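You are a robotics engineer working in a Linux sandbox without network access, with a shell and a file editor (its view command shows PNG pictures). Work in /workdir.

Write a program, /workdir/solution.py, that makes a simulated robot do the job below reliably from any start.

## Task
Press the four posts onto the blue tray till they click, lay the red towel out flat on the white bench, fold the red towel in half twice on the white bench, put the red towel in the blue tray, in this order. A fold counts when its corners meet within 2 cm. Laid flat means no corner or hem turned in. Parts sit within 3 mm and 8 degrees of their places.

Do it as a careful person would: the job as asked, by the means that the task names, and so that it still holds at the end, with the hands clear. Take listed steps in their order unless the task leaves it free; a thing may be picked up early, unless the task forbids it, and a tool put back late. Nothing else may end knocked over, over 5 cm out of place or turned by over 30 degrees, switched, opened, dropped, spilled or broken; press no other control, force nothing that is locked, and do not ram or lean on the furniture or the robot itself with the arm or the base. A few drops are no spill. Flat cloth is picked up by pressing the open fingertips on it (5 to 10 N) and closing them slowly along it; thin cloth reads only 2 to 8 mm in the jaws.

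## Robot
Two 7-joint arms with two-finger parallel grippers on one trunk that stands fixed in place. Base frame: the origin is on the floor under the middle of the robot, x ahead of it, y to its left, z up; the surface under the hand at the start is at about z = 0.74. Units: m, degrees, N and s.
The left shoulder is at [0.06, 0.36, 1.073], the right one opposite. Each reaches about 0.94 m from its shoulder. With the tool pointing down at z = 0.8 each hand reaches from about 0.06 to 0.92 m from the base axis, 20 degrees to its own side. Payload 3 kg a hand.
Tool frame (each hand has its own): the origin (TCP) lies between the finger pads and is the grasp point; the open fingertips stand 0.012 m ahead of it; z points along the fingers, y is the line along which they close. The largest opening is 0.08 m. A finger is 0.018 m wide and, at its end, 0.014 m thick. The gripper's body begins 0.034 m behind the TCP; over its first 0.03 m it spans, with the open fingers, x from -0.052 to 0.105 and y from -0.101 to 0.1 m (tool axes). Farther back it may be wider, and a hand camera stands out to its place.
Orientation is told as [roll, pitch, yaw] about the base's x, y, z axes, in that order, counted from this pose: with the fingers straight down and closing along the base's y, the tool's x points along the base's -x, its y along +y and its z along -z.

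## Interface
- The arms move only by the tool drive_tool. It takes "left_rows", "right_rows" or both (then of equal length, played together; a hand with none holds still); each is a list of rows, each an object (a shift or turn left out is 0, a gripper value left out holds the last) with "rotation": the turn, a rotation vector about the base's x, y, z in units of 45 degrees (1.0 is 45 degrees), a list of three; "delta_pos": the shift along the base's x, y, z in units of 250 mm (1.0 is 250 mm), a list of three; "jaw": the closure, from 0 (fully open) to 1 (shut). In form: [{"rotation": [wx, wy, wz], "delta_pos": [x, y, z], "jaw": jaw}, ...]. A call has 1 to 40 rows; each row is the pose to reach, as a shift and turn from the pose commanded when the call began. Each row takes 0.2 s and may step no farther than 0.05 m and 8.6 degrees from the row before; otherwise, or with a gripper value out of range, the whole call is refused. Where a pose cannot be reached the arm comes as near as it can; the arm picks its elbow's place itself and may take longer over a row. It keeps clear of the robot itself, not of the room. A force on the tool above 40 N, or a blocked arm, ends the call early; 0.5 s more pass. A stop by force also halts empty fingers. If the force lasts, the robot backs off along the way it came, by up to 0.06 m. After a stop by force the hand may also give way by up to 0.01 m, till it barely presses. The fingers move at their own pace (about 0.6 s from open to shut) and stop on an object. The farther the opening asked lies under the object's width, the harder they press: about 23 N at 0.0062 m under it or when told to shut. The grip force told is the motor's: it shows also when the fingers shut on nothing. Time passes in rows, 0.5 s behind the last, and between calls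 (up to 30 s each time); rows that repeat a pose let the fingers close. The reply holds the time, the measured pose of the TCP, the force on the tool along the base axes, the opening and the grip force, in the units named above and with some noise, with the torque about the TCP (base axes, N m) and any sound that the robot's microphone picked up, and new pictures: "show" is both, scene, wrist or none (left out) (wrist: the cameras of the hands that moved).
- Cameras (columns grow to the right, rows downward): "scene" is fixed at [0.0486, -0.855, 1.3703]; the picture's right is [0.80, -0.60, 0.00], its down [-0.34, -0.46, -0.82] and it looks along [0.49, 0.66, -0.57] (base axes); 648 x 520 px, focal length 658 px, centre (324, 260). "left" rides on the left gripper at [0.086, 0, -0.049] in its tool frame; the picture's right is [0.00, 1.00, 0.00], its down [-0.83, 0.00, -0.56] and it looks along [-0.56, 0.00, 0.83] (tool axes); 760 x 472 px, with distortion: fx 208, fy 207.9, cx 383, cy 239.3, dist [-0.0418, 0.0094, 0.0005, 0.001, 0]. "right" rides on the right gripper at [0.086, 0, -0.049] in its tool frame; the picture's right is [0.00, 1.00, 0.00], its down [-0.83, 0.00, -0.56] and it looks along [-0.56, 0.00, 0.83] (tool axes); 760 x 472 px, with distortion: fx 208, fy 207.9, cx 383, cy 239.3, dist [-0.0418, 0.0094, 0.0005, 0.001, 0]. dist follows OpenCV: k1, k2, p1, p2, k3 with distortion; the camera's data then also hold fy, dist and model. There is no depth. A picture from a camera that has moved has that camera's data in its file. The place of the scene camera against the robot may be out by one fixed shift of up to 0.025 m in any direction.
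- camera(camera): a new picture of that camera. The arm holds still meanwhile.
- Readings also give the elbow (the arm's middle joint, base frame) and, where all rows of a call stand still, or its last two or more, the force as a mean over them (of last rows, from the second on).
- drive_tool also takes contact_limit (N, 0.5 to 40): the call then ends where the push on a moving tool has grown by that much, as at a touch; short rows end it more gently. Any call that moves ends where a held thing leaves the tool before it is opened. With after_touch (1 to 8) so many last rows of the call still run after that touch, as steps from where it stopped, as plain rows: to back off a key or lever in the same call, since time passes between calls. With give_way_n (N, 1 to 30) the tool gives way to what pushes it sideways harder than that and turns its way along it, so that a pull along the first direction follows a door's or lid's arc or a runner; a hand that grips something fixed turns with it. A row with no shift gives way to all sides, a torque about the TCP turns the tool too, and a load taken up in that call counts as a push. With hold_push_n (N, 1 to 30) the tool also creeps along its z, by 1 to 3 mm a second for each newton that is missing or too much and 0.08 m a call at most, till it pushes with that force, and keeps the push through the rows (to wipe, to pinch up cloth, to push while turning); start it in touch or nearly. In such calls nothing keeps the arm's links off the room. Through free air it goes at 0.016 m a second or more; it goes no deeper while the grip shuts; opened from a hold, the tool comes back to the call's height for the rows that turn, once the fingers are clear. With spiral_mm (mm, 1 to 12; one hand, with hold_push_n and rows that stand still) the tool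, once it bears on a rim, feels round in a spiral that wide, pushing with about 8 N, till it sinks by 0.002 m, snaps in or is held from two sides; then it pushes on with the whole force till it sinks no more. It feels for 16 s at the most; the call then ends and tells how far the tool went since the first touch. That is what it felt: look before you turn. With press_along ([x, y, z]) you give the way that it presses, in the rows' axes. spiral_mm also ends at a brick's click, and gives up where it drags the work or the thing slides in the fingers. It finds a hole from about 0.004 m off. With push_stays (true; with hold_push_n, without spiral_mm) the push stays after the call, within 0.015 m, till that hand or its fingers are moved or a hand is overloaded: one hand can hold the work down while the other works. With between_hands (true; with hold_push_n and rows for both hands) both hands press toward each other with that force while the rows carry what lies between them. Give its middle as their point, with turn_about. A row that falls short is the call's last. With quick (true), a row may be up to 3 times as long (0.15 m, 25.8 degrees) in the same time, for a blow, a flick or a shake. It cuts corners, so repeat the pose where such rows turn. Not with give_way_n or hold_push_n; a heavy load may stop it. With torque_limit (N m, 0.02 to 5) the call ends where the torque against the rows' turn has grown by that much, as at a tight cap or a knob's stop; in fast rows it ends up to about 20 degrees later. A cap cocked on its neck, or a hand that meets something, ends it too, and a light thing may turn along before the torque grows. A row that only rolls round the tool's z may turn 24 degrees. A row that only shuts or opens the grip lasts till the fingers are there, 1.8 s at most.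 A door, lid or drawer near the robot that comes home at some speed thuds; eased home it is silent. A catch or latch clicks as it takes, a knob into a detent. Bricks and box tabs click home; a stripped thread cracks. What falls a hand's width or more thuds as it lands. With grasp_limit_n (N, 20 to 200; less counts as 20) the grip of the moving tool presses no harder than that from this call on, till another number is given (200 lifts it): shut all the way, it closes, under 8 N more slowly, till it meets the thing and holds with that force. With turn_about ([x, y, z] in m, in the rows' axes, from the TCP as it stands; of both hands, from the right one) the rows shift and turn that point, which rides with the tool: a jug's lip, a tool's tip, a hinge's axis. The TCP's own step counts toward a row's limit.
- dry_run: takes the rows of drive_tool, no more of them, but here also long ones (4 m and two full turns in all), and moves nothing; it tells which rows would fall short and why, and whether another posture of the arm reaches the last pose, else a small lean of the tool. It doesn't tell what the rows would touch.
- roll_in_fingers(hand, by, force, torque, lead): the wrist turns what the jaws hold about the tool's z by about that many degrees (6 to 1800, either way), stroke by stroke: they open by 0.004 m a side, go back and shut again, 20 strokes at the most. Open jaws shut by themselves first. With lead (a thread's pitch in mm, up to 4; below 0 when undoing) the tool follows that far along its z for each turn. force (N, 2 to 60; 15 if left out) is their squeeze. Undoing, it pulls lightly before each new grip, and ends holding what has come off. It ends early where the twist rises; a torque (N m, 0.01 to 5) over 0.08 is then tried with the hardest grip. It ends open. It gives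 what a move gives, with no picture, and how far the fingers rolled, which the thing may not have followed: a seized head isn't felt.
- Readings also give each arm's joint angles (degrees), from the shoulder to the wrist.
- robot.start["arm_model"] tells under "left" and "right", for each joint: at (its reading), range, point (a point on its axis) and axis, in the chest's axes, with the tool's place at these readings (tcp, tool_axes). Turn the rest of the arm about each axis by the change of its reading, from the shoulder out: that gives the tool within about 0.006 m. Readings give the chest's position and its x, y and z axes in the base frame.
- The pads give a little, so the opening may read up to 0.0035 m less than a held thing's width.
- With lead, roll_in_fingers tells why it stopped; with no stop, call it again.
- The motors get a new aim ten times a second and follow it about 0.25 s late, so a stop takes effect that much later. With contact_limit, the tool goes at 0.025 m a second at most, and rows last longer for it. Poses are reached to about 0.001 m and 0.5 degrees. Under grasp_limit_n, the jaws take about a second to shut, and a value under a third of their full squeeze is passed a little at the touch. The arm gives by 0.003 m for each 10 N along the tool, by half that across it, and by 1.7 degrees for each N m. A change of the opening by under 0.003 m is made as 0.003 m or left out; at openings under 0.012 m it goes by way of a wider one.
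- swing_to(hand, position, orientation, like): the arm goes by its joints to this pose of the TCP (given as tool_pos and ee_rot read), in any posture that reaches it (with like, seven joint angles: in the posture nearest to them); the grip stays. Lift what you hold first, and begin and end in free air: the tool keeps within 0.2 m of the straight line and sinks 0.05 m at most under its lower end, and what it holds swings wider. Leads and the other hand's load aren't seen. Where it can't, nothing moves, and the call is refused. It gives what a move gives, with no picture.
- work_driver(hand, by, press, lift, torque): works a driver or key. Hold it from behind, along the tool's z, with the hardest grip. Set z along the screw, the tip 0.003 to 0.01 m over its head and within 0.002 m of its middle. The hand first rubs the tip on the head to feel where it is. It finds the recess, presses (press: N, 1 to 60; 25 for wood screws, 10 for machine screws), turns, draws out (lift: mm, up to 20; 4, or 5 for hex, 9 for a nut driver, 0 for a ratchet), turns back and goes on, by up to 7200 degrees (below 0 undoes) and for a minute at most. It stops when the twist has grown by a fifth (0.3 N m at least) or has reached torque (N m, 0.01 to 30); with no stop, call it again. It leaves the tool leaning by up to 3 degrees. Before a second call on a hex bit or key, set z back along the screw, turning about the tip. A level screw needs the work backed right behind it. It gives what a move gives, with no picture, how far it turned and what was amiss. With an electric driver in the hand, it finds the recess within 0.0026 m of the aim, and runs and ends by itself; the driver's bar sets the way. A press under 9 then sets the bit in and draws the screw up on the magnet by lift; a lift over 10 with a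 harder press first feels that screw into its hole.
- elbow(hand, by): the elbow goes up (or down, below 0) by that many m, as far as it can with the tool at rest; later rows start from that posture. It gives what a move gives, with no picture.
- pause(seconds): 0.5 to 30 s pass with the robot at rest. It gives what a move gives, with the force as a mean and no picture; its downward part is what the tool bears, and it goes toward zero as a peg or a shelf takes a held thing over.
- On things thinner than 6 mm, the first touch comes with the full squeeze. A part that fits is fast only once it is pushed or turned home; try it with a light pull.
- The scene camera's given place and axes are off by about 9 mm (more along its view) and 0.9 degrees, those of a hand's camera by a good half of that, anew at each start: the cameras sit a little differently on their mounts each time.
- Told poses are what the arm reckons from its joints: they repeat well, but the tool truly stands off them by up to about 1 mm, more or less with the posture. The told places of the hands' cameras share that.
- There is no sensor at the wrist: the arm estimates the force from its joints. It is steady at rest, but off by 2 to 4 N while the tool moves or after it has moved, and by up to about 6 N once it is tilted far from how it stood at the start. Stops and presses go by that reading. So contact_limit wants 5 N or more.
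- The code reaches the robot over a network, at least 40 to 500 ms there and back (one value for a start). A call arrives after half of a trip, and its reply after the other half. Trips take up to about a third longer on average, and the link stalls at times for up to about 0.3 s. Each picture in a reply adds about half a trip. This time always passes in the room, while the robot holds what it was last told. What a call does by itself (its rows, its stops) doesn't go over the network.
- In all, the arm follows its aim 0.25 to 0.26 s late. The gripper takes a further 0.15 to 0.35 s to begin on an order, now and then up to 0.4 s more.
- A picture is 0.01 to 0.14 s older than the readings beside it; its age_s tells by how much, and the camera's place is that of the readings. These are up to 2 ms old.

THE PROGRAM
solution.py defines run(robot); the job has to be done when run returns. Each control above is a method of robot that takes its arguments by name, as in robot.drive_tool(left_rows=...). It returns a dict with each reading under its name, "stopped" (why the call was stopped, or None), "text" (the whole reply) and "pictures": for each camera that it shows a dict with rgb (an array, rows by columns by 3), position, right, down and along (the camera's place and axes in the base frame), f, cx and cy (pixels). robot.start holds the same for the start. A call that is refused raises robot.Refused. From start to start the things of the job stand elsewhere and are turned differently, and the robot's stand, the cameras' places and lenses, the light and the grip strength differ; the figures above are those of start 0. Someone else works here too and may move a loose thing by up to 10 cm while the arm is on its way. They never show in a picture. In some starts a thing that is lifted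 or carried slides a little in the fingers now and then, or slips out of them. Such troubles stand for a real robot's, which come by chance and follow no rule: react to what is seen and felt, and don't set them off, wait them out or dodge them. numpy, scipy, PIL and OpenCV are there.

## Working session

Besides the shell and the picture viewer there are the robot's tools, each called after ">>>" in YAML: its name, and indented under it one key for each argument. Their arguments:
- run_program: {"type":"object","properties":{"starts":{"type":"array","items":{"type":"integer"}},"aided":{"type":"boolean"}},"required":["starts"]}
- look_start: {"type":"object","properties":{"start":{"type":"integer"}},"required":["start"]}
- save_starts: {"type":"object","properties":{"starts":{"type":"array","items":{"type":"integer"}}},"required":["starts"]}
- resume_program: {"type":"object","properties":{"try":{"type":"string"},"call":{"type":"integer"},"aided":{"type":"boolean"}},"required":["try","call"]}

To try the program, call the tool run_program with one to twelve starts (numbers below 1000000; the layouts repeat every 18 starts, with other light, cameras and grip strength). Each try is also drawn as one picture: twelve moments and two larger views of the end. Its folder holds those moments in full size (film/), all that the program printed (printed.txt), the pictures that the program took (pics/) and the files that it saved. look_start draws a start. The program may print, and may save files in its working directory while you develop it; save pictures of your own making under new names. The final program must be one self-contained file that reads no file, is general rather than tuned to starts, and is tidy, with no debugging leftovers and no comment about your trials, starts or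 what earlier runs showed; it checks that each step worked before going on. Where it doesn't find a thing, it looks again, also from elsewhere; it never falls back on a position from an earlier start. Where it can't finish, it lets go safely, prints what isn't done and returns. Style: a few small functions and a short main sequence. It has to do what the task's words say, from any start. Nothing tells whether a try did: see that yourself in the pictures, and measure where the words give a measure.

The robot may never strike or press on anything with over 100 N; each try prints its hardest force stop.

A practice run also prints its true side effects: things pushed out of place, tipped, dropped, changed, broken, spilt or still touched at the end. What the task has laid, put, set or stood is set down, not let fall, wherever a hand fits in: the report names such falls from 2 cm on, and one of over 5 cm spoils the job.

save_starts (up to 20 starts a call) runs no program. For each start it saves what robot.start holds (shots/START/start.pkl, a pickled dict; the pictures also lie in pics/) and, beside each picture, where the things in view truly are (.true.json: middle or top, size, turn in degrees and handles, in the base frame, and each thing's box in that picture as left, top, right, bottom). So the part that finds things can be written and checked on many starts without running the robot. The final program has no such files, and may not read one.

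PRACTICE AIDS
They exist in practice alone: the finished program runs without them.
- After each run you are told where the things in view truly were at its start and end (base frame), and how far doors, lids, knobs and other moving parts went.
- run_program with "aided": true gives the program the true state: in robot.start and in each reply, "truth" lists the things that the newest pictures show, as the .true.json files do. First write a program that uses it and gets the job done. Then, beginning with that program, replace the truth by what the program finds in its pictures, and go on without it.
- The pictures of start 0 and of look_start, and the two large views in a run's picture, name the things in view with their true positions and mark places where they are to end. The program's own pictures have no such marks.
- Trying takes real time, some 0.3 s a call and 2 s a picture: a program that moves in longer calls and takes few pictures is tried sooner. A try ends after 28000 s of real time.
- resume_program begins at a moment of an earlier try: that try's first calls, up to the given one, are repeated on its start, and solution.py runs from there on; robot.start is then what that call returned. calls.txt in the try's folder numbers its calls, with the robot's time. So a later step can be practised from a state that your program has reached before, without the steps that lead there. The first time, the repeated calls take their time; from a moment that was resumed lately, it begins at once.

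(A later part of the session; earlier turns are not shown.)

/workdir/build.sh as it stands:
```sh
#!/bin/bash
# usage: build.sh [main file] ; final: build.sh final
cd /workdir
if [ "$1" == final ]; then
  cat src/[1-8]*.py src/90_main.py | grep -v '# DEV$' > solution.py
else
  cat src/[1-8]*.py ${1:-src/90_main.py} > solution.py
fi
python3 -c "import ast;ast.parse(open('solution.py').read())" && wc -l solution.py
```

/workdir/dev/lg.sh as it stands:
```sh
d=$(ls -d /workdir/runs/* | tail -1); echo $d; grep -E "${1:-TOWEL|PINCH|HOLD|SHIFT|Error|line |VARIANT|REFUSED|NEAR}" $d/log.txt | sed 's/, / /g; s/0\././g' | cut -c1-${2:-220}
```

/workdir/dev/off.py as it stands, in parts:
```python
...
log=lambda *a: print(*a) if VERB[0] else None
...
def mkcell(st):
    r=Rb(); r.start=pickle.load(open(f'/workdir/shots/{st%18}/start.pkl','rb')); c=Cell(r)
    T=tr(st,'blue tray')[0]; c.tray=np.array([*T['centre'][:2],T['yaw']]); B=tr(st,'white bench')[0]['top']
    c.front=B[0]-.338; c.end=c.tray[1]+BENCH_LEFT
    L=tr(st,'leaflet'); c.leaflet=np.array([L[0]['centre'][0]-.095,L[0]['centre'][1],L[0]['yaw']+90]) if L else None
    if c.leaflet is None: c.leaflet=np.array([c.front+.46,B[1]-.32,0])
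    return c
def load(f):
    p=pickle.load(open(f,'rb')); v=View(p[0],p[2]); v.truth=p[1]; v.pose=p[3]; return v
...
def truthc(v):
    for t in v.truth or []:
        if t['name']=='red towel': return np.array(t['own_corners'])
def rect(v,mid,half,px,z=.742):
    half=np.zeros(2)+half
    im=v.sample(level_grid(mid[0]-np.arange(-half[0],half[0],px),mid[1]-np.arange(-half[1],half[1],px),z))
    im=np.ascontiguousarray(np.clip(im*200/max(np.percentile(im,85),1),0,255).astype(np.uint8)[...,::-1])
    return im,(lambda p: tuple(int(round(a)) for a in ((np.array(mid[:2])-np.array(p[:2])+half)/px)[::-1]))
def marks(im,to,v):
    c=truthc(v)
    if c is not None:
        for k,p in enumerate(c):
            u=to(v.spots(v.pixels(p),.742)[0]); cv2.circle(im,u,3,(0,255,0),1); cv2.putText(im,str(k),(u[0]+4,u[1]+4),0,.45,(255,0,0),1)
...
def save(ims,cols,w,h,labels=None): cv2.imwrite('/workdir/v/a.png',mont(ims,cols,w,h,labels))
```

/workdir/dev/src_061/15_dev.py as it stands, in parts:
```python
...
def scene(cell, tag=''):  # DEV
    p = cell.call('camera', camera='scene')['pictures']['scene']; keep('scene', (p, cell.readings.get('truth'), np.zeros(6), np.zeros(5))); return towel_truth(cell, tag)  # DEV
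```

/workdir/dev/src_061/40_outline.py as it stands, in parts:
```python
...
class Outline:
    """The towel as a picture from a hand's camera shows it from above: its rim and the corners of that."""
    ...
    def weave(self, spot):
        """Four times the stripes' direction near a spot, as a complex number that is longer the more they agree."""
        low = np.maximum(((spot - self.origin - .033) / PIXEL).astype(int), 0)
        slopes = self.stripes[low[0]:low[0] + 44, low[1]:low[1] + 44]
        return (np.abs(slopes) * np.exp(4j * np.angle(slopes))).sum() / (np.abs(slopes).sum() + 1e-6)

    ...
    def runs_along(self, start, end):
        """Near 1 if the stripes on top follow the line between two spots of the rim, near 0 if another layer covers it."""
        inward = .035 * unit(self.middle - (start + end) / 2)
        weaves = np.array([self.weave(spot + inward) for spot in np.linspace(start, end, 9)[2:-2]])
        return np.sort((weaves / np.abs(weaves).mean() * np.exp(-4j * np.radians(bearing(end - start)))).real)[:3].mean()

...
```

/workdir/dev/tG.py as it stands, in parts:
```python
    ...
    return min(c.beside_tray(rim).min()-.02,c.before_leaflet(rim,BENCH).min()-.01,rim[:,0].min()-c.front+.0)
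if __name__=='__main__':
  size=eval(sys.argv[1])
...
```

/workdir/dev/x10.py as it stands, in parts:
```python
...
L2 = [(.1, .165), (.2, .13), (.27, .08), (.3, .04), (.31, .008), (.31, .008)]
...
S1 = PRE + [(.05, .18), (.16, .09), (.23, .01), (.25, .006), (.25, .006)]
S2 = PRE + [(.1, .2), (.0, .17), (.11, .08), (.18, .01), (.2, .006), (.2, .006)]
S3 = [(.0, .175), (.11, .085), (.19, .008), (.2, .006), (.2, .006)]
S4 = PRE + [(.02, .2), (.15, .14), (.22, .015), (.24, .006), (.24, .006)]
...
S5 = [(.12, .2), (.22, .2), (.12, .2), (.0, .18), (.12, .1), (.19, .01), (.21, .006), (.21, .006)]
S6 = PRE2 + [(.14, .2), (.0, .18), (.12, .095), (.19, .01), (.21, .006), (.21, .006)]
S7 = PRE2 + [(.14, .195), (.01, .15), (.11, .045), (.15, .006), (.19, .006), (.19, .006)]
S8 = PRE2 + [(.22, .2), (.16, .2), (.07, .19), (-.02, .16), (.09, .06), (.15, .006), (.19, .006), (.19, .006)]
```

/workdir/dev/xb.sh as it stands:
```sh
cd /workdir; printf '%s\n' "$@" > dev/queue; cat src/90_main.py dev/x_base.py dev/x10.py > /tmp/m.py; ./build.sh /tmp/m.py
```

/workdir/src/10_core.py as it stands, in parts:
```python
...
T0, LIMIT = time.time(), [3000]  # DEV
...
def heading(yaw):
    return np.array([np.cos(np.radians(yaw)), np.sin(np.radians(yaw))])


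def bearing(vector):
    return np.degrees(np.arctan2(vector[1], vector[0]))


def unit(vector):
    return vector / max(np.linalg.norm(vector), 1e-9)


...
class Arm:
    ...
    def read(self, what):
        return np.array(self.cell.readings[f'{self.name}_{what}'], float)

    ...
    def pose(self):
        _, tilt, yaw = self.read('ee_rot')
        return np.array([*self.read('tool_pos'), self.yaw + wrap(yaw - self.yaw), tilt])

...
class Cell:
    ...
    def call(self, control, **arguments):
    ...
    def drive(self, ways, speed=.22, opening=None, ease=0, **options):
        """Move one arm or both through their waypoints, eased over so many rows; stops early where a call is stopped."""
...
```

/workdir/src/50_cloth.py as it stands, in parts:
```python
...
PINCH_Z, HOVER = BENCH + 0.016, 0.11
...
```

```bash
cd /workdir && cat dev/off.py; cat dev/pv.py; grep -E "kept|seen|PAIRS|PINCH|HOLD" runs/065_start50/log.txt | sed 's/, / /g; s/0\././g' | cut -c1-260 | sed -n 28,110p
```

```text
import glob,json,sys
exec(''.join(open(f).read() for f in sorted(glob.glob('/workdir/src/[1-8]*.py'))))
np.set_printoptions(precision=4,suppress=True,linewidth=200)
log=lambda *a: print(*a) if VERB[0] else None
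VERB=[0]
def tr(st,name):
    for c in ('scene','right','left'):
        T=[t for t in json.load(open(f'/workdir/shots/{st%18}/pics/000_{c}.true.json'))['things'] if t['name']==name]
        if T: return T
class Rb: pass
def mkcell(st):
    r=Rb(); r.start=pickle.load(open(f'/workdir/shots/{st%18}/start.pkl','rb')); c=Cell(r)
    T=tr(st,'blue tray')[0]; c.tray=np.array([*T['centre'][:2],T['yaw']]); B=tr(st,'white bench')[0]['top']
    c.front=B[0]-.338; c.end=c.tray[1]+BENCH_LEFT
    L=tr(st,'leaflet'); c.leaflet=np.array([L[0]['centre'][0]-.095,L[0]['centre'][1],L[0]['yaw']+90]) if L else None
    if c.leaflet is None: c.leaflet=np.array([c.front+.46,B[1]-.32,0])
    return c
def load(f):
    p=pickle.load(open(f,'rb')); v=View(p[0],p[2]); v.truth=p[1]; v.pose=p[3]; return v
def why(arm,ways,opening=.04,n=3):
    ways=np.array([[w[0],*w] for w in ways],float); W=np.repeat(ways,len(POSTURES),0); seeds=np.tile(POSTURES,(len(ways),1))
    seeds[:,0]-=arm.side*bearing((W[:,0,:2]-arm.shoulder).T)
    q,alive=arm.inverse(W[:,0],seeds,rounds=20); P=densify(W,.04,12); out=[]; worst=np.zeros(len(W)); wi=[None]*len(W)
    for k in range(P.shape[1]):
        if not alive.any(): break
        idx=np.where(alive)[0]; q[idx],ok=arm.inverse(P[idx,k],q[idx]); d=arm.discomfort(q[idx],opening,alone=True)
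        for i,o,dd in zip(idx,ok,d):
            c,r=arm.spheres(q[i][None],opening); g=(arm.cell.clearance(c)-r)[0]
            info=(k,P.shape[1],P[i,k].round(2).tolist(),q[i].round().tolist(),'reach' if not o else 'gap %d %.3f'%(g.argmin(),g.min()))
            if not o or np.isinf(dd): alive[i]=False; out.append(info)
            elif dd>worst[i]: worst[i]=dd; wi[i]=info
    print(arm.name,'alive',alive.sum())
    for o in sorted(out,key=lambda o:-o[0])[:3*n:3]: print('   dies',o)
    for i in sorted(np.where(alive)[0],key=lambda i:worst[i])[:1]: print('   best',worst[i].round(2),wi[i])
import sys; sys.path.insert(0,'/workdir/dev'); from mont import mont
def truthc(v):
    for t in v.truth or []:
        if t['name']=='red towel': return np.array(t['own_corners'])
def rect(v,mid,half,px,z=.742):
    half=np.zeros(2)+half
    im=v.sample(level_grid(mid[0]-np.arange(-half[0],half[0],px),mid[1]-np.arange(-half[1],half[1],px),z))
    im=np.ascontiguousarray(np.clip(im*200/max(np.percentile(im,85),1),0,255).astype(np.uint8)[...,::-1])
    return im,(lambda p: tuple(int(round(a)) for a in ((np.array(mid[:2])-np.array(p[:2])+half)/px)[::-1]))
def marks(im,to,v):
    c=truthc(v)
    if c is not None:
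        for k,p in enumerate(c):
            u=to(v.spots(v.pixels(p),.742)[0]); cv2.circle(im,u,3,(0,255,0),1); cv2.putText(im,str(k),(u[0]+4,u[1]+4),0,.45,(255,0,0),1)
def fingers(im,to,x,y,yaw,op):
    for s in (-1,1):
        P=[to(np.array([x,y])+spin(yaw)@[a,s*b]) for a,b in ((-.009,op/2),(.009,op/2),(.009,op/2+.014),(-.009,op/2+.014))]
        cv2.polylines(im,[np.array(P)],True,(255,0,0),1)
def save(ims,cols,w,h,labels=None): cv2.imwrite('/workdir/v/a.png',mont(ims,cols,w,h,labels))
exec(open('/workdir/dev/off.py').read())
d=sorted(glob.glob('/workdir/runs/*'))[-1] if len(sys.argv)<4 else glob.glob('/workdir/runs/'+sys.argv[3]+'*')[0]
fs=sorted(glob.glob(d+'/p*.pkl')); sel=eval(sys.argv[1]); cols=int(sys.argv[2])
fs=[f for f in fs if int(f.split('/')[-1][1:4]) in sel]; ims=[]
for f in fs:
    v=load(f); im=np.ascontiguousarray(v.picture['rgb'][...,::-1]); im=cv2.resize(im,None,fx=2,fy=2,interpolation=cv2.INTER_CUBIC); c=truthc(v)
    if c is not None:
        for k,p in enumerate(v.pixels(c)): u=tuple((2*p+.5).round().astype(int).clip(-5000,5000).tolist()); cv2.circle(im,u,4,(0,255,0),1); cv2.putText(im,str(k),(u[0]+5,u[1]+5),0,.6,(255,255,0),2)
    ims.append(im[0:750,0:1000] if 'scene' in f else im[330:810,446:1086] if v.pose[2]<.9 else im[100:760,320:1200])
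w=1560//cols; save(ims,cols,w,w*3//4,[f.split('/')[-1][:-4] for f in fs])
 338 kept 25 left
 392 PINCH ['left'] [.0042]
 560 kept 26 left
 560 TOWEL seen [[.563 .004 .744] [.54 .156 .742] [.555 .468 .743] [.447 .387 .768]] .38 .771 {}
 560 PAIRS [(np.float64(.36) [[.53 -.05] [.54 .5]] False) (np.float64(-.07) [[.53 -.05] [.44 .45]] False) (np.float64(-.19) [[.56 -.0] [.54 .5]] False)]
 561 HOLD ['right' 'left'] [.5309 .2288 .0 -.9038] [.754 .1958 .003 .0] [2.2169 1.0021]
 574 kept 27 right
 576 kept 28 left
 709 PINCH ['right' 'left'] [.0036 .0035]
 820 kept 29 left
 820 TOWEL seen [[.816 -.018 .746] [.595 .09 .741] [.74 .53 .75] [.475 .312 .753]] .57 .774 {}
 820 PAIRS [(np.float64(.22) [[.77 -.04] [.74 .53]] False) (np.float64(2.4) [[.77 -.04] [.47 .31]] False) (np.float64(.1) [[.8 -.02] [.74 .53]] False) (np.float64(2.53) [[.8 -.02] [.47 .31]] False)]
 820 HOLD ['right' 'left'] [.6374 .1456 .0 225.1423] [.432 .1958 .003 18.0] None
 820 HOLD ['right' 'left'] [.6374 .1456 .0 225.1423] [.4644 .2388 .003 17.0] None
 820 HOLD ['right' 'left'] [.6374 .1456 .0 225.1423] [.5017 .2659 .003 16.0] None
 821 HOLD ['right' 'left'] [.6374 .1456 .0 225.1423] [.5436 .3213 .003 15.0] None
 821 HOLD ['right' 'left'] [.6374 .1456 .0 225.1423] [.4644 .2578 .003 19.0] None
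 821 HOLD ['right' 'left'] [.6317 .1427 .0 22.6747] [.432 .1958 .003 18.0] None
 821 HOLD ['right' 'left'] [.6317 .1427 .0 22.6747] [.4644 .2388 .003 17.0] None
 821 HOLD ['right' 'left'] [.6317 .1427 .0 22.6747] [.5017 .2659 .003 16.0] None
 821 HOLD ['right' 'left'] [.6317 .1427 .0 22.6747] [.5436 .3213 .003 15.0] None
 821 HOLD ['right' 'left'] [.6317 .1427 .0 22.6747] [.4644 .2578 .003 19.0] None
 821 HOLD ['right' 'left'] [.7587 .2474 .0 2.1444] [.754 .1958 .003 .0] None
 822 HOLD ['right' 'left'] [.7587 .2474 .0 2.1444] [.7816 .1828 .003 -1.0] [2.8146 .0]
 834 kept 30 right
 835 kept 31 left
 922 PINCH ['right' 'left'] [.0029 .0027]
1056 kept 32 left
1056 TOWEL seen [[.784 -.104 .741] [.532 .094 .741] [.839 .485 .751] [.54 .315 .753]] .59 .771 {}
1056 PAIRS [(np.float64(-.17) [[.79 -.1] [.84 .48]] False) (np.float64(3.08) [[.79 -.1] [.53 .31]] False) (np.float64(1.44) [[.84 .48] [.53 .09]] np.True_)]
1056 HOLD ['right' 'left'] [.6614 .1098 .0 211.5465] [.432 .1958 .003 18.0] None
1056 HOLD ['right' 'left'] [.6614 .1098 .0 211.5465] [.4644 .2388 .003 17.0] None
1056 HOLD ['right' 'left'] [.6614 .1098 .0 211.5465] [.5017 .2659 .003 16.0] None
1056 HOLD ['right' 'left'] [.6614 .1098 .0 211.5465] [.5436 .3213 .003 15.0] None
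1056 HOLD ['right' 'left'] [.6614 .1098 .0 211.5465] [.4644 .2578 .003 19.0] None
1057 HOLD ['right' 'left'] [.6927 .2789 .0 -38.6253] [.754 .1958 .003 .0] [1.0948 1.316]
1069 kept 33 right
1071 kept 34 left
1156 PINCH ['right' 'left'] [.0 .0022]
1171 kept 35 right
1247 PINCH ['right'] [.002]
1379 kept 36 left
1379 TOWEL seen [[.463 -.09 .749] [.791 -.06 .762] [.745 .442 .743] [.657 .111 .754]] .46 .762 {}
1379 PAIRS [(np.float64(.04) [[.46 -.1] [.75 .43]] False) (np.float64(-.02) [[.8 -.07] [.75 .43]] np.True_)]
1380 HOLD ['right' 'left'] [.6133 .1608 .0 151.3588] [.432 .1958 .003 18.0] [2.2222 3.7686]
1386 kept 37 right
1388 kept 38 left
1451 PINCH ['right' 'left'] [.0025 .0097]
1549 kept 39 left
1549 TOWEL seen [[.413 -.086 .747] [.693 .094 .761] [.404 .492 .741] [.678 .338 .741]] .54 .769 {}
1549 PAIRS [(np.float64(1.51) [[.41 -.1] [.67 .34]] np.True_) (np.float64(-.37) [[.41 -.1] [.4 .49]] False) (np.float64(2.49) [[.7 .09] [.4 .49]] False)]
1550 HOLD ['right' 'left'] [.5478 .2833 .0 36.7031] [.754 .1958 .003 .0] None
1550 HOLD ['right' 'left'] [.5478 .2833 .0 36.7031] [.7816 .1828 .003 -1.0] None
1550 HOLD ['right' 'left'] [.5478 .2833 .0 36.7031] [.8193 .1707 .003 -2.0] None
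1551 HOLD ['right' 'left'] [.5478 .2833 .0 36.7031] [.8224 .1603 .003 -3.0] None
1551 HOLD ['right' 'left'] [.5478 .2833 .0 36.7031] [.7816 .3138 .003 1.0] None
1551 HOLD ['right' 'left'] [.5409 .121 .0 149.1244] [.432 .1958 .003 18.0] [1.3871 2.1108]
1561 kept 40 right
1562 kept 41 left
1646 PINCH ['right' 'left'] [.002 .0023]
1732 kept 42 left
1732 TOWEL seen [[.434 -.057 .745] [.563 .246 .763] [.71 .49 .747] [.453 .433 .748]] .43 .763 {}
1732 PAIRS [(np.float64(.41) [[.44 -.06] [.7 .49]] False) (np.float64(-1.46) [[.44 -.06] [.41 .44]] np.True_)]
1733 HOLD ['right' 'left'] [.5663 .2138 .0 -26.0334] [.754 .1958 .003 .0] [2.2146 .7609]
1743 kept 43 right
1745 kept 44 left
1942 PINCH ['right' 'left'] [.0032 .0029]
2172 kept 45 left
2172 TOWEL seen [[.778 -.107 .741] [.567 .072 .742] [.764 .502 .741] [.482 .301 .741]] .54 .769 {}
2172 PAIRS [(np.float64(-.43) [[.77 -.12] [.76 .49]] False) (np.float64(2.85) [[.77 -.12] [.48 .3]] False)]
2172 HOLD ['right' 'left'] [.6297 .0954 .0 214.8949] [.432 .1958 .003 18.0] None
2172 HOLD ['right' 'left'] [.6297 .0954 .0 214.8949] [.4644 .2388 .003 17.0] None
2172 HOLD ['right' 'left'] [.6297 .0954 .0 214.8949] [.5017 .2659 .003 16.0] None
2172 HOLD ['right' 'left'] [.6297 .0954 .0 214.8949] [.5436 .3213 .003 15.0] None
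2172 HOLD ['right' 'left'] [.6297 .0954 .0 214.8949] [.4644 .2578 .003 19.0] None
2173 HOLD ['left'] [.4989 .2914 .0 165.2551] [.518 -.0142 .003 27.0] [1.7821]
2181 kept 46 left
2315 PINCH ['left'] [.0032]
2476 kept 47 left
2476 TOWEL seen [[.638 .46 .741] [.391 .497 .728] [.538 .218 .745] [.533 -.012 .763]] .51 .772 {}
2476 PAIRS [(np.float64(-.1) [[.54 -.03] [.63 .47]] False) (np.float64(.27) [[.54 -.03] [.38 .51]] False)]
2476 HOLD ['right' 'left'] [.4619 .2454 .0 196.5295] [.432 .1958 .003 18.0] [1.6096 5.7908]
2489 kept 48 right
```

```bash
cd /workdir && cat > dev/chain.py <<'EOF'
import numpy as np, cv2
def hand(rows, start, dt, tau=.07, T=None):
    pts=np.array([start,*rows],float); t=np.arange(0,.2*len(rows)+.7,dt)
    u=np.c_[np.interp(t,.2*np.arange(len(pts)),pts[:,0]),np.interp(t,.2*np.arange(len(pts)),pts[:,1])]
    for _ in range(2):
        y=u.copy()
        for k in range(1,len(t)): y[k]=y[k-1]+(u[k]-y[k-1])*dt/tau
        u=y
    return u
def sim(L, rows, start, tau=.07, drag=1.0, mu=.5, dt=.002):
    n=int(round(L/.025)); l=L/n; H=hand(rows,start,dt,tau)
    p=np.c_[np.full(n+1,start[0]),start[1]-l*np.arange(n+1)].astype(float); v=np.zeros_like(p); fr=[]; touch=None
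    for k,h in enumerate(H):
        a=np.zeros_like(p); a[:,1]-=9.81; a-=drag*v
        e=np.vstack([p[0]+[0,l],p]); c=e[:-2]-2*e[1:-1]+e[2:]; f=np.zeros_like(e); K=9.81*.022**3/l**4
        f[:-2]-=K*c; f[1:-1]+=2*K*c; f[2:]-=K*c; a+=f[1:]
        q=p+(v+a*dt)*dt; q[0]=h; push=np.zeros(n+1)
        for it in range(12):
            for s in (0,1):
                i=np.arange(s,n,2); d=q[i+1]-q[i]; r=np.linalg.norm(d,axis=1)[:,None]; d=d*(1-l/r); w=np.where(i==0,0,.5)[:,None]
                q[i]+=w*d; q[i+1]-=(1-w)*d
            pen=np.maximum(-q[:,1],0); push+=pen; q[:,1]+=pen
        dx=q[:,0]-p[:,0]; q[:,0]-=np.sign(dx)*np.minimum(np.abs(dx),mu*push); q[0]=h
        v=(q-p)/dt; p=q
        if touch is None and push.any():
            d=p[-3]-p[-1]; touch=(np.degrees(np.arctan2(d[0],d[1])), v[-1,0], p[0,1], int(np.argmax(push)))
        if k%25==0: fr.append(p.copy())
    return fr,touch,(p[0,0]-p[-1,0])/L
def draw(cases):
    ims=[]
    for name,L,rows,start in cases:
        fr,t,s=sim(L,rows,start); im=np.full((260,520,3),255,np.uint8)
        for k,p in enumerate(fr):
            c=tuple(int(x) for x in cv2.applyColorMap(np.uint8([[255*k/len(fr)]]),cv2.COLORMAP_JET)[0,0])
            cv2.polylines(im,[np.c_[230+p[:,0]*500,250-p[:,1]*500].astype(np.int32)],False,c,1)
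        txt='%s ang %.0f v %.2f h %.2f n%d str %.2f'%(name,*t,s); print(txt); cv2.putText(im,txt,(5,14),0,.45,(0,0,0),1); ims.append(im)
    while len(ims)%3: ims.append(ims[0]*0)
    cv2.imwrite('/workdir/v/a.png',np.vstack([np.hstack(ims[i:i+3]) for i in range(0,len(ims),3)]))
if __name__=='__main__':
    src=open('/workdir/dev/x10.py').read(); ns={'np':np}
    for l in src.split('\n'):
        if l[:3] in('PRE','F2 ','L2 ','B2 ','FAS') or (l[:1]=='S' and l[1].isdigit()): exec(l,ns)
    C=[(k,.155,[(d,h+.004) for d,h in ns[k]],(0,.208)) for k in 'F2 L2 S1 S2 S3 S4 S5 S6 S7 S8'.split()]
    C.append(('FAST',.24,[(d,h+.004) for d,h in ns['FAST']],(0,.279)))
    draw(C)
EOF
time python3 dev/chain.py
```

```text
F2 ang 16 v 0.39 h 0.15 n6 str 0.99
L2 ang 9 v 0.83 h 0.15 n6 str 0.56
S1 ang -1 v -0.68 h 0.15 n6 str 0.99
S2 ang 76 v 0.43 h 0.09 n6 str 0.99
S3 ang 11 v 0.00 h 0.15 n6 str 0.99
S4 ang 77 v 0.65 h 0.08 n6 str 0.99
S5 ang 128 v 0.63 h 0.07 n4 str 0.99
S6 ang 93 v 0.77 h 0.08 n5 str 0.99
S7 ang -8 v -0.80 h 0.15 n6 str 0.99
S8 ang 4 v -0.25 h 0.15 n6 str 0.99
FAST ang 37 v 0.13 h 0.22 n10 str 0.99
real	0m9.868s
user	0m9.825s
sys	0m0.041s
```

View /workdir/v/a.png

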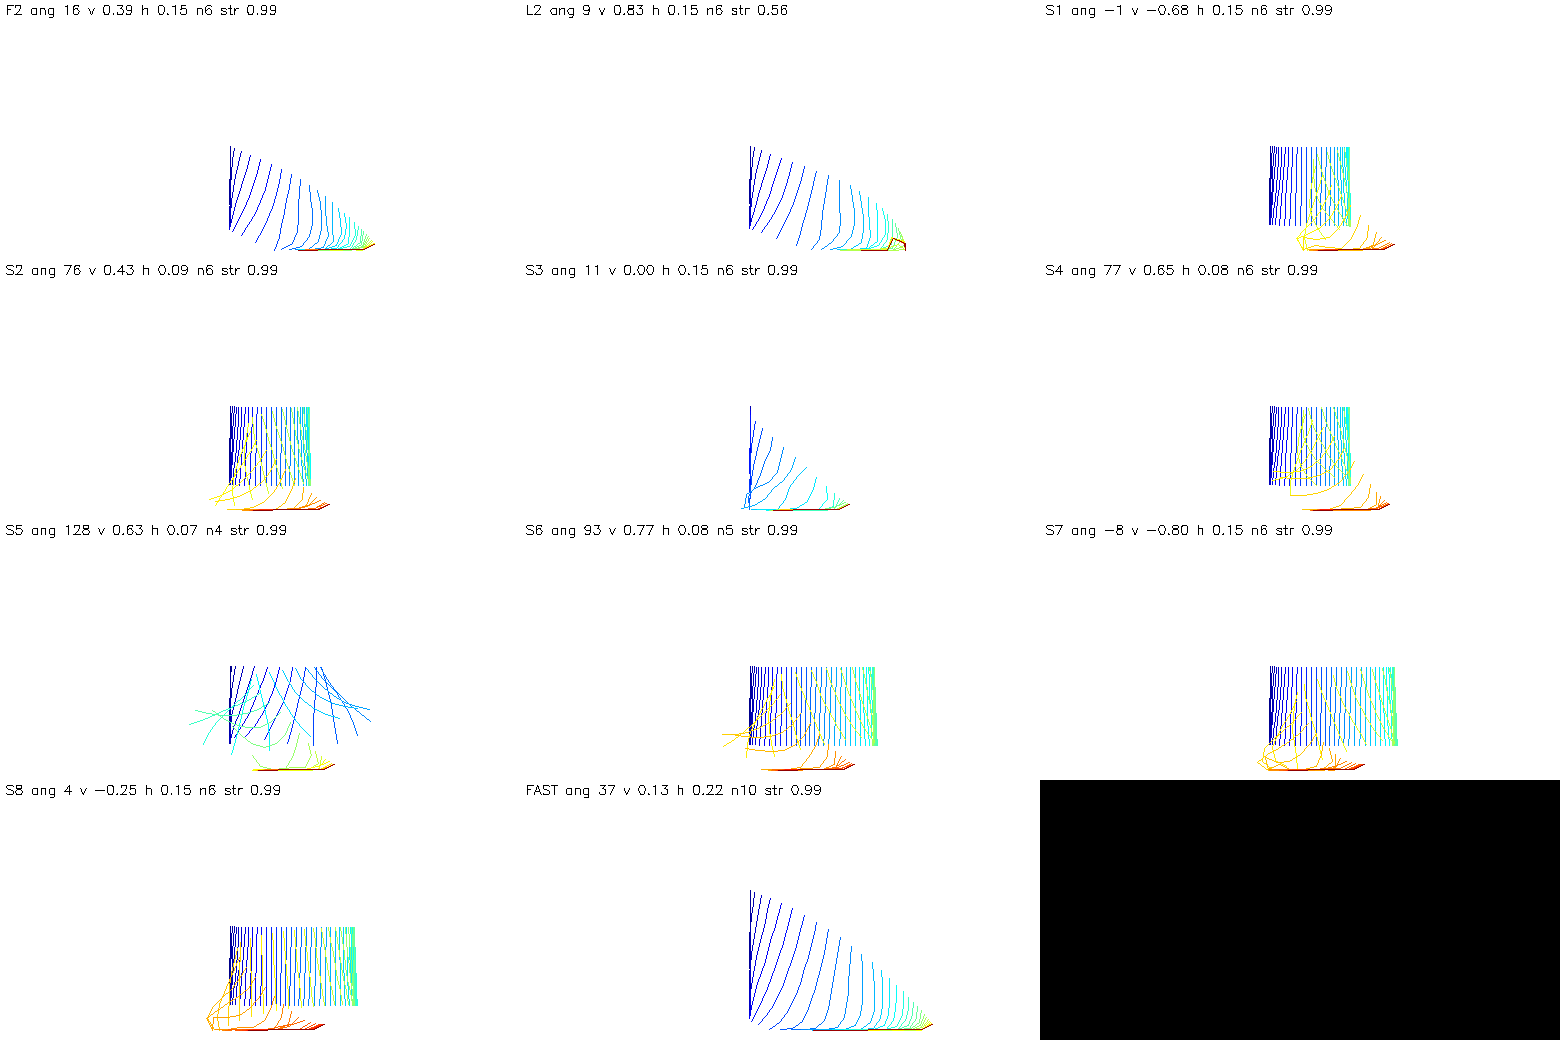

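```bash
cd /workdir && tail -18 runs/077_start1/calls.txt | cut -c1-200; tail -18 runs/076_start1/calls.txt | cut -c1-200; ls runs/077_start1 runs/077_start1/film
```

```text
201 411.2 s pause
202 415.4 s drive_tool
203 415.5 s camera
204 419.6 s drive_tool
205 421.7 s pause
206 421.8 s camera
207 426.1 s drive_tool
208 426.4 s camera
209 430.2 s drive_tool
210 432.3 s pause
211 432.4 s camera
212 436.8 s drive_tool
213 436.9 s camera
214 440.8 s drive_tool
215 442.9 s pause
216 443.0 s camera
217 445.6 s drive_tool
218 445.7 s camera
201 411.2 s pause
202 414.6 s drive_tool
203 414.7 s camera
204 418.9 s drive_tool
205 421.1 s pause
206 421.2 s camera
207 424.7 s drive_tool
208 424.8 s camera
209 428.9 s drive_tool
210 431.0 s pause
211 431.1 s camera
212 432.9 s drive_tool
213 433.0 s camera
214 437.2 s drive_tool
215 439.3 s pause
216 439.4 s camera
217 442.9 s drive_tool
218 443.0 s camera
runs/077_start1:
calls.txt
film
film.png
log.txt
p001_scene.pkl
p002_scene.pkl
p003_scene.pkl
p004_scene.pkl
p005_scene.pkl
p006_scene.pkl
p007_scene.pkl
pics
printed.txt
solution.py

runs/077_start1/film:
00_410s.png
01_415s.png
02_415s.png
03_422s.png
04_426s.png
05_432s.png
06_432s.png
07_437s.png
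08_443s.png
09_446s.png
10_446s.png
11_446s.png
```

```bash
cd /workdir && which gcc cc g++ clang; python3 -c "import numba" ; cat > dev/chopt.py <<'EOF'
import numpy as np, sys, time
from scipy.signal import lfilter
VAR=np.array([(.05,1.,.022,1,1),(.08,2.,.015,1,1),(.07,1.,.028,1,.97),(.07,1.5,.022,1.12,1),(.1,1.,.022,1,1.03)])  # tau drag bendlen stretch len
def run(L,P,dt=.004):
    B,N,_=P.shape; V=len(VAR); n=max(6,int(round(L/.03))); t=np.arange(0,.2*(N-1)*1.12+.45,dt); H=np.zeros((V,B,len(t),2))
    for v,(tau,_,_,st,_) in enumerate(VAR):
        x=np.clip(t/(.2*st),0,N-1-1e-9); i=x.astype(int); f=(x-i)[None,:,None]; u=P[:,i]*(1-f)+P[:,i+1]*f-P[:,:1]; a=dt/tau
        for _ in range(2): u=lfilter([a],[1,a-1],u,axis=1)
        H[v]=u+P[:,:1]
    H=(H[...,0]+1j*H[...,1]).reshape(V*B,-1).T; drag,bl,ln=(np.repeat(VAR[:,k],B) for k in(1,2,4)); l=L*ln/n; K=9.81*bl**3/l**4
    p=H[0]-1j*l*np.arange(n+1)[:,None]; v=np.zeros_like(p); got=np.zeros(V*B,bool); ang=np.zeros(V*B); ht=np.zeros(V*B); curl=np.zeros(V*B); slack=np.zeros(V*B); vt=np.zeros(V*B)
    w=np.full((n,1),.5); w[0]=0
    for h in H:
        e=np.vstack([p[:1]+1j*l,p]); c=K*(e[:-2]-2*e[1:-1]+e[2:]); f=np.zeros_like(e); f[:-2]-=c; f[1:-1]+=2*c; f[2:]-=c
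        q=p+(v+(f[1:]-9.81j-drag*v)*dt)*dt; q[0]=h; push=np.zeros(p.shape)
        for it in range(8):
            for s in(0,1):
                d=q[s+1::2]-q[s:n:2]; d*=1-l/np.abs(d); q[s:n:2]+=w[s::2]*d; q[s+1::2]-=(1-w[s::2])*d
            pen=np.maximum(-q.imag,0); push+=pen; q+=1j*pen
        dx=(q-p).real; q-=np.sign(dx)*np.minimum(np.abs(dx),.5*push); q[0]=h; v0=v; v=(q-p)/dt; p=q
        d=p[-3]-p[-1]; a=np.degrees(np.arctan2(d.real,d.imag)); new=push.any(0)&~got
        ang[new]=a[new]; ht[new]=h.imag[new]; vt[new]=v0[-1].real[new]; got|=new; curl=np.maximum(curl,np.abs(a)); slack=np.maximum(slack,np.where(got,1-np.abs(p[0]-p[-1])/(l*n),0))
    return [x.reshape(V,B) for x in(ang,ht/L,curl,slack,(p[0]-p[-1]).real/(l*n),vt)]
def cost(L,P,step,span):
    ang,ht,curl,slack,st,vt=run(L,P)
    c=ht+np.maximum(0,55-ang)/50+np.maximum(0,curl-100)/50+10*np.maximum(0,.98-st)+3*np.maximum(0,slack-.1)
    s=np.linalg.norm(np.diff(P,axis=1),axis=2)
    return .5*c.mean(0)+.5*c.max(0)+30*np.maximum(0,s-step).sum(1)+10*np.maximum(0,np.ptp(P[...,0],axis=1)-span)+10*np.maximum(0,P[...,1]-P[:,:1,1]).sum(1)+30*np.maximum(0,.01-P[...,1]).sum(1)+.2*s.sum(1)
def build(X,L,N):
    X=X.reshape(len(X),N-1,2); return np.concatenate([np.tile([[[0,L+.045]]],(len(X),1,1)),X],1)
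def opt(L,x0,step,span,gens=30,B=60,sig=.012):
    N=len(x0)+1; m=np.ravel(x0).astype(float); C=np.eye(len(m))*sig**2; rng=np.random.default_rng(0)
    for g in range(gens):
        X=rng.multivariate_normal(m,C,B); X[0]=m; X[:,-1]=.01; c=cost(L,build(X,L,N),step,span); o=np.argsort(c)[:B//5]; D=X[o]-m
        C=.75*C+.25*D.T@D/len(o)+1e-7*np.eye(len(m)); m=X[o].mean(0)
    P=build(m[None],L,N); print(L,'cost',cost(L,P,step,span).round(2),P[0].round(3).tolist()); print(np.array(run(L,P))[...,0].round(2),flush=True); return P[0]
if __name__=='__main__':
    k=sys.argv[1]
    if k=='a':
        opt(.155,[(.06,.2),(.08,.2),(0,.2),(-.03,.17),(.04,.11),(.09,.04),(.12,.01)],.09,.22)
        opt(.155,[(-.08,.2),(-.13,.17),(-.06,.11),(-.01,.04),(.03,.01)],.09,.22)
    if k=='b':
        opt(.24,[(.08,.28),(.12,.28),(.04,.28),(-.04,.27),(-.01,.2),(.05,.13),(.1,.06),(.14,.01)],.09,.28)
        opt(.335,[(.08,.38),(.15,.38),(.1,.38),(.02,.38),(-.06,.37),(-.03,.29),(.03,.22),(.08,.15),(.13,.08),(.18,.01)],.09,.3)
EOF
(OMP_NUM_THREADS=1 timeout 500 python3 dev/chopt.py a > /tmp/a.txt &  OMP_NUM_THREADS=1 timeout 500 python3 dev/chopt.py b > /tmp/b.txt; wait); cat /tmp/a.txt /tmp/b.txt
```

```text
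0.155 cost [1.06] [[0.0, 0.2], [0.044, 0.184], [0.129, 0.189], [0.043, 0.189], [-0.042, 0.17], [0.002, 0.094], [0.069, 0.035], [0.121, 0.01]]
[[8.462e+01 5.439e+01 6.812e+01 5.833e+01 5.697e+01]
 [5.300e-01 7.200e-01 6.100e-01 7.200e-01 7.200e-01]
 [9.000e+01 9.000e+01 9.000e+01 9.000e+01 9.000e+01]
 [1.700e-01 1.500e-01 2.000e-01 2.000e-01 1.800e-01]
 [9.900e-01 9.900e-01 9.900e-01 9.900e-01 9.900e-01]
 [6.800e-01 4.000e-02 5.700e-01 3.600e-01 1.700e-01]]
0.155 cost [1.27] [[0.0, 0.2], [-0.084, 0.184], [-0.17, 0.162], [-0.096, 0.112], [-0.038, 0.046], [0.03, 0.01]]
[[71.95 54.41 58.28 52.33 47.74]
 [ 0.65  0.76  0.71  0.78  0.82]
 [90.   90.   90.   90.   90.  ]
 [ 0.21  0.18  0.23  0.22  0.2 ]
 [ 0.99  0.99  0.99  0.99  0.99]
 [ 0.65  0.27  0.56  0.4   0.15]]
0.24 cost [1.21] [[0.0, 0.285], [0.067, 0.274], [0.121, 0.27], [0.039, 0.278], [-0.047, 0.267], [0.018, 0.21], [0.038, 0.125], [0.117, 0.086], [0.155, 0.01]]
[[75.6  54.8  64.44 57.33 52.9 ]
 [ 0.64  0.78  0.68  0.77  0.79]
 [90.   90.   90.   90.   90.  ]
 [ 0.17  0.16  0.2   0.23  0.19]
 [ 0.99  1.    0.99  0.99  0.99]
 [ 0.59  0.1   0.56  0.48  0.13]]
0.335 cost [1.41] [[0.0, 0.38], [0.076, 0.354], [0.15, 0.354], [0.099, 0.375], [0.015, 0.378], [-0.069, 0.362], [-0.004, 0.299], [0.015, 0.212], [0.08, 0.148], [0.142, 0.083], [0.194, 0.01]]
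[[85.25 49.17 70.98 58.33 60.92]
 [ 0.68  0.83  0.72  0.82  0.8 ]
 [90.   90.   90.   90.   90.  ]
 [ 0.22  0.18  0.24  0.24  0.21]
 [ 1.    1.    1.    1.    1.  ]
 [ 0.77 -0.09  0.74  0.43  0.26]]
which: no gcc in (/usr/local/sbin:/usr/local/bin:/usr/sbin:/usr/bin:/sbin:/bin)
which: no cc in (/usr/local/sbin:/usr/local/bin:/usr/sbin:/usr/bin:/sbin:/bin)
which: no g++ in (/usr/local/sbin:/usr/local/bin:/usr/sbin:/usr/bin:/sbin:/bin)
which: no clang in (/usr/local/sbin:/usr/local/bin:/usr/sbin:/usr/bin:/sbin:/bin)
Traceback (most recent call last):
  File "<string>", line 1, in <module>
    import numba
ModuleNotFoundError: No module named 'numba'
```

```bash
cd /workdir && cat >> dev/x10.py <<'EOF'

def swings(cell, variants, way=.5, tilt=(0, -10)):
    LIMIT[0] = time.time() - T0 + 500
    P0 = {a: a.pose for a in (cell.left, cell.right)}; h0 = cell.left.pose[2] - PINCH_Z
    at = lambda a, d, h: P0[a] + [*(d * heading(way)), h - .004 - h0, 0, (h / h0 - 1) * (tilt[0] if a.side > 0 else -tilt[1])]
    for k, (x0, s, v) in enumerate(variants):
        here = (cell.left.pose - P0[cell.left])[:2] @ heading(way)
        cell.drive({a: [at(a, here, v[0][1] * .7 if k else v[0][1]), at(a, x0, v[0][1])] for a in P0}, speed=.18, ease=4); cell.call('pause', seconds=1); scene(cell, 'hung')
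        cell.drive({a: [at(a, x0 + s * d, h) for d, h in v[1:] + [(v[-1][0] + .015, .01)]] for a in P0}, speed=.74, quick=True); scene(cell, 'laid')
W1 = [(0, .2), (.044, .184), (.129, .189), (.043, .189), (-.042, .17), (.002, .094), (.069, .035), (.121, .01)]
W2 = [(0, .2), (.07, .19), (.15, .195), (.06, .195), (-.035, .175), (.02, .09), (.09, .025), (.13, .01)]
EOF
bash dev/xb.sh "swings, dict(variants=[(.12, 1, W1), (.12, 1, W2), (.2, -1, W1), (.12, 1, W1), (.2, -1, W2)])"
```

```text
1844 solution.py
```

>>> resume_program:
  try: "069_start1"
  call: 201
  aided: true

```text
start 1: the program ran to its end; ended at 448 s after 25 calls; force stops 0; side effects: drying towel is still touched; towel stacker does not stay where it was left; picture: runs/078_start1/film.png
truly, at the start (base frame, m): blue tray middle [0.63, -0.227, 0.755], turned 88.0 degrees; yellow post middle [0.491, 0.0, 0.75], turned -133.0 degrees; yellow post middle [0.749, 0.073, 0.75], turned 139.0 degrees; yellow post middle [0.622, 0.064, 0.75], turned -41.0 degrees; yellow post middle [0.4, -0.058, 0.75], turned 81.0 degrees; red towel middle [0.621, 0.287, 0.761], its own corners [[0.538, 0.173, 0.741], [0.605, 0.211, 0.742], [0.756, 0.262, 0.741], [0.588, 0.446, 0.741]], 24% lying open; white bench top [0.693, 0.17, 0.74], turned 90.0 degrees; towel tray top [0.63, -0.227, 0.745], turned 88.0 degrees; leaflet middle [0.914, -0.182, 0.873], turned -89.0 degrees
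truly, at the end (base frame, m): blue tray middle [0.629, -0.226, 0.755], turned 89.0 degrees; yellow post middle [0.781, -0.343, 0.784], turned -139.0 degrees; yellow post middle [0.473, -0.338, 0.784], turned 49.0 degrees; yellow post middle [0.477, -0.11, 0.784], turned 119.0 degrees; yellow post middle [0.785, -0.115, 0.784], turned 139.0 degrees; red towel middle [0.551, 0.121, 0.747], its own corners [[0.637, -0.001, 0.742], [0.62, -0.004, 0.745], [0.618, -0.01, 0.741], [0.631, 0.002, 0.745]], 23% lying open; white bench top [0.693, 0.17, 0.74], turned 90.0 degrees; towel tray top [0.629, -0.226, 0.745], turned 89.0 degrees
```

```bash
cd /workdir; bash dev/lg.sh 'TOWEL|Error|line '; tail -26 runs/078*/calls.txt | tr '\n' ';'
```

```text
/workdir/runs/078_start1
  24 TOWEL hung [[.537 .004 .785] [.543 -.001 .796] [.535 -.006 .796] [.568 .007 .798]] .06 .97 {'01': 8 '02': 10 '03': 31 '12': 9 '13': 26 '23': 35}
  44 TOWEL laid [[.543 -.001 .742] [.55 -.006 .744] [.545 -.007 .749] [.568 -.004 .741]] .22 .782 {'01': 9 '02': 6 '03': 25 '12': 5 '13': 18 '23': 23}
  72 TOWEL hung [[.537 .002 .784] [.542 -.002 .794] [.533 -.007 .795] [.553 .008 .796]] .06 .969 {'01': 6 '02': 10 '03': 17 '12': 10 '13': 15 '23': 25}
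  90 TOWEL laid [[.552 .0 .743] [.558 -.005 .744] [.554 -.006 .747] [.574 -.005 .741]] .22 .784 {'01': 8 '02': 6 '03': 23 '12': 4 '13': 16 '23': 20}
 124 TOWEL hung [[.614 .002 .786] [.619 -.002 .797] [.611 -.006 .796] [.632 .007 .797]] .06 .971 {'01': 6 '02': 9 '03': 19 '12': 9 '13': 16 '23': 25}
 146 TOWEL laid [[.648 .001 .741] [.631 -.002 .744] [.629 -.007 .741] [.64 .006 .744]] .23 .784 {'01': 17 '02': 21 '03': 9 '12': 5 '13': 12 '23': 17}
 179 TOWEL hung [[.537 .005 .781] [.541 -.001 .792] [.535 -.004 .79] [.559 .007 .793]] .05 .967 {'01': 7 '02': 9 '03': 22 '12': 7 '13': 20 '23': 26}
 198 TOWEL laid [[.542 -.002 .743] [.551 -.006 .744] [.546 -.007 .748] [.562 -.005 .741]] .23 .782 {'01': 10 '02': 6 '03': 20 '12': 5 '13': 11 '23': 16}
 224 TOWEL hung [[.618 .002 .784] [.622 -.002 .795] [.615 -.005 .792] [.631 .008 .794]] .06 .967 {'01': 6 '02': 8 '03': 14 '12': 8 '13': 13 '23': 21}
 243 TOWEL laid [[.637 -.001 .742] [.62 -.004 .745] [.618 -.01 .741] [.631 .002 .745]] .23 .784 {'01': 17 '02': 21 '03': 7 '12': 6 '13': 13 '23': 18}
201 411.2 s pause;202 413.6 s drive_tool;203 415.2 s pause;204 415.4 s camera;205 418.5 s drive_tool;206 418.6 s camera;207 421.9 s drive_tool;208 423.5 s pause;209 423.6 s camera;210 426.0 s drive_tool;211 426.1 s camera;212 429.9 s drive_tool;213 431.4 s pause;214 431.6 s camera;215 433.9 s drive_tool;216 434.0 s camera;217 436.8 s drive_tool;218 438.4 s pause;219 438.5 s camera;220 440.9 s drive_tool;221 441.0 s camera;222 443.9 s drive_tool;223 445.5 s pause;224 445.6 s camera;225 447.9 s drive_tool;226 448.0 s camera;
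```

```bash
cd /workdir && cat > dev/tS.py <<'EOF'
exec(open('/workdir/dev/off.py').read())
def band(t,a,b):
    inward=unit((t.middle-a)-((t.middle-a)@unit(b-a))*unit(b-a))
    W=np.array([t.weave(s+d*inward) for s in np.linspace(a,b,9)[2:-2] for d in (.04,.1)])
    z=W.sum()/np.abs(W).sum()*np.exp(-4j*np.radians(bearing(b-a))); return z.real
ims=[];labs=[]
for d in sorted(glob.glob('/workdir/runs/06[15]_*')):
    st=int(d.split('start')[1]); cell=mkcell(st); L=open(d+'/log.txt').read().split('\n'); seen=[]
    for i,l in enumerate(L):
        if 'STAGE flat' in l: break
        if 'TOWEL seen' in l:
            k=[x for x in L[:i] if ' kept ' in x][-1].split(); seen.append((int(k[2]),k[3],float(l.split(']] ')[1].split()[0])))
    for j,(n,nm,op) in enumerate(seen):
        if not .5<op<.7: continue
        v=load(d+'/p%03d_%s.pkl'%(n,nm)); c=truthc(v)[:,:2]; t=Outline(cell,v)
        if max(np.linalg.norm(c[0]-c[2]),np.linalg.norm(c[1]-c[3]))<.55: continue
        out=[]
        for a,b in((1,2),(0,3)):
            m=[min(t.corners,key=lambda q:np.linalg.norm(q.tip-c[k])) for k in (a,b)]
            out.append('len %.2f old %5.2f new %5.2f d %s m %s'%(np.linalg.norm(c[a]-c[b]),t.runs_along(c[a],c[b]),band(t,c[a],c[b]),[int(1000*np.linalg.norm(q.tip-c[k])) for q,k in zip(m,(a,b))],[round(float(q.merit),1) for q in m]))
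        print(st,n,op,'->',seen[j+1][2] if j+1<len(seen) else None,' | '.join(out))
        im,to=rect(v,t.middle,(.27,.36),.002); marks(im,to,v); ims.append(im); labs.append(f'{st} {n}')
save(ims[:30],5,312,234,labs[:30])
EOF
python3 dev/tS.py
```

```text
21 32 0.59 -> 0.97 len 0.51 old -0.05 new  0.11 d [4, 7] m [0.1, 1.0] | len 0.50 old  0.89 new  0.99 d [3, 6] m [0.9, 0.0]
24 38 0.56 -> 0.94 len 0.34 old -0.78 new -0.64 d [108, 11] m [0.0, 0.0] | len 0.49 old  0.80 new  0.92 d [21, 0] m [0.0, 1.0]
28 30 0.57 -> 0.92 len 0.47 old -0.17 new  0.05 d [37, 2] m [0.1, 1.0] | len 0.48 old  0.84 new  0.98 d [1, 22] m [0.9, 0.0]
135 34 0.57 -> 0.97 len 0.46 old  0.90 new  0.98 d [26, 2] m [0.0, 0.9] | len 0.49 old  0.09 new  0.10 d [0, 10] m [0.9, 0.0]
19 39 0.57 -> 0.98 len 0.49 old  0.87 new  0.98 d [5, 4] m [0.1, 1.1] | len 0.50 old -0.15 new -0.06 d [1, 8] m [0.9, 0.0]
23 29 0.58 -> 0.86 len 0.50 old -0.52 new -0.46 d [7, 8] m [0.6, 1.0] | len 0.48 old  0.85 new  0.98 d [2, 16] m [1.0, 0.7]
30 40 0.67 -> 0.96 len 0.46 old -0.19 new -0.15 d [108, 49] m [0.6, 0.8] | len 0.50 old  0.83 new  0.68 d [13, 5] m [0.6, 1.0]
35 40 0.67 -> 0.91 len 0.42 old -1.02 new -1.00 d [175, 19] m [1.0, 0.5] | len 0.45 old  0.70 new  0.90 d [2, 20] m [1.0, 0.9]
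35 61 0.59 -> None len 0.49 old  0.08 new  0.19 d [4, 15] m [0.2, 0.0] | len 0.48 old  0.59 new  0.87 d [7, 11] m [0.0, 0.9]
36 53 0.65 -> 0.94 len 0.49 old  0.89 new  0.99 d [2, 10] m [0.8, 0.8] | len 0.49 old -0.86 new -0.62 d [14, 101] m [0.0, 0.8]
43 30 0.58 -> 0.47 len 0.51 old -0.14 new  0.03 d [1, 13] m [0.8, 0.0] | len 0.50 old  0.87 new  0.98 d [2, 7] m [0.0, 0.3]
43 43 0.58 -> 0.59 len 0.45 old  0.54 new  0.56 d [6, 8] m [0.8, 0.9] | len 0.44 old  0.58 new  0.68 d [14, 18] m [0.4, 0.1]
43 46 0.59 -> 0.52 len 0.47 old  0.56 new  0.59 d [25, 9] m [0.2, 0.9] | len 0.48 old  0.86 new  0.97 d [7, 9] m [0.7, 0.0]
43 49 0.52 -> 0.4 len 0.44 old  0.62 new  0.66 d [25, 12] m [0.5, 0.7] | len 0.32 old  0.03 new -0.04 d [73, 4] m [0.0, 0.4]
43 54 0.59 -> None len 0.49 old -0.28 new -0.06 d [6, 13] m [0.7, 0.1] | len 0.47 old  0.88 new  0.98 d [26, 5] m [0.0, 0.9]
46 28 0.58 -> 0.96 len 0.50 old  0.06 new -0.04 d [1, 6] m [0.3, 1.0] | len 0.48 old  0.84 new  0.99 d [1, 18] m [0.9, 0.0]
47 31 0.65 -> 0.26 len 0.49 old  0.07 new  0.14 d [79, 3] m [0.5, 0.5] | len 0.51 old  0.93 new  0.97 d [4, 1] m [0.9, 0.9]
47 40 0.59 -> 0.97 len 0.48 old  0.78 new  0.93 d [6, 6] m [0.6, 1.0] | len 0.51 old -0.04 new  0.13 d [3, 10] m [0.8, 0.5]
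49 48 0.52 -> 0.26 len 0.40 old  0.77 new  0.92 d [204, 49] m [0.4, 0.0] | len 0.47 old -0.01 new  0.01 d [2, 23] m [0.0, 0.4]
50 29 0.57 -> 0.59 len 0.46 old -0.61 new -0.62 d [2, 6] m [0.4, 0.9] | len 0.47 old  0.85 new  0.90 d [52, 7] m [0.3, 0.9]
50 32 0.59 -> 0.46 len 0.50 old  0.00 new -0.16 d [1, 5] m [0.7, 0.0] | len 0.48 old  0.79 new  0.58 d [5, 7] m [0.4, 1.0]
50 39 0.54 -> 0.43 len 0.49 old  0.88 new  0.95 d [5, 7] m [0.7, 0.0] | len 0.50 old -0.08 new -0.03 d [15, 3] m [0.0, 0.9]
50 45 0.54 -> 0.51 len 0.47 old -0.54 new -0.40 d [32, 12] m [0.0, 0.3] | len 0.50 old  0.82 new  0.97 d [12, 5] m [0.0, 0.9]
50 50 0.54 -> 0.96 len 0.47 old -1.14 new -0.68 d [26, 5] m [0.0, 0.9] | len 0.49 old  0.87 new  0.96 d [2, 3] m [0.7, 0.1]
```

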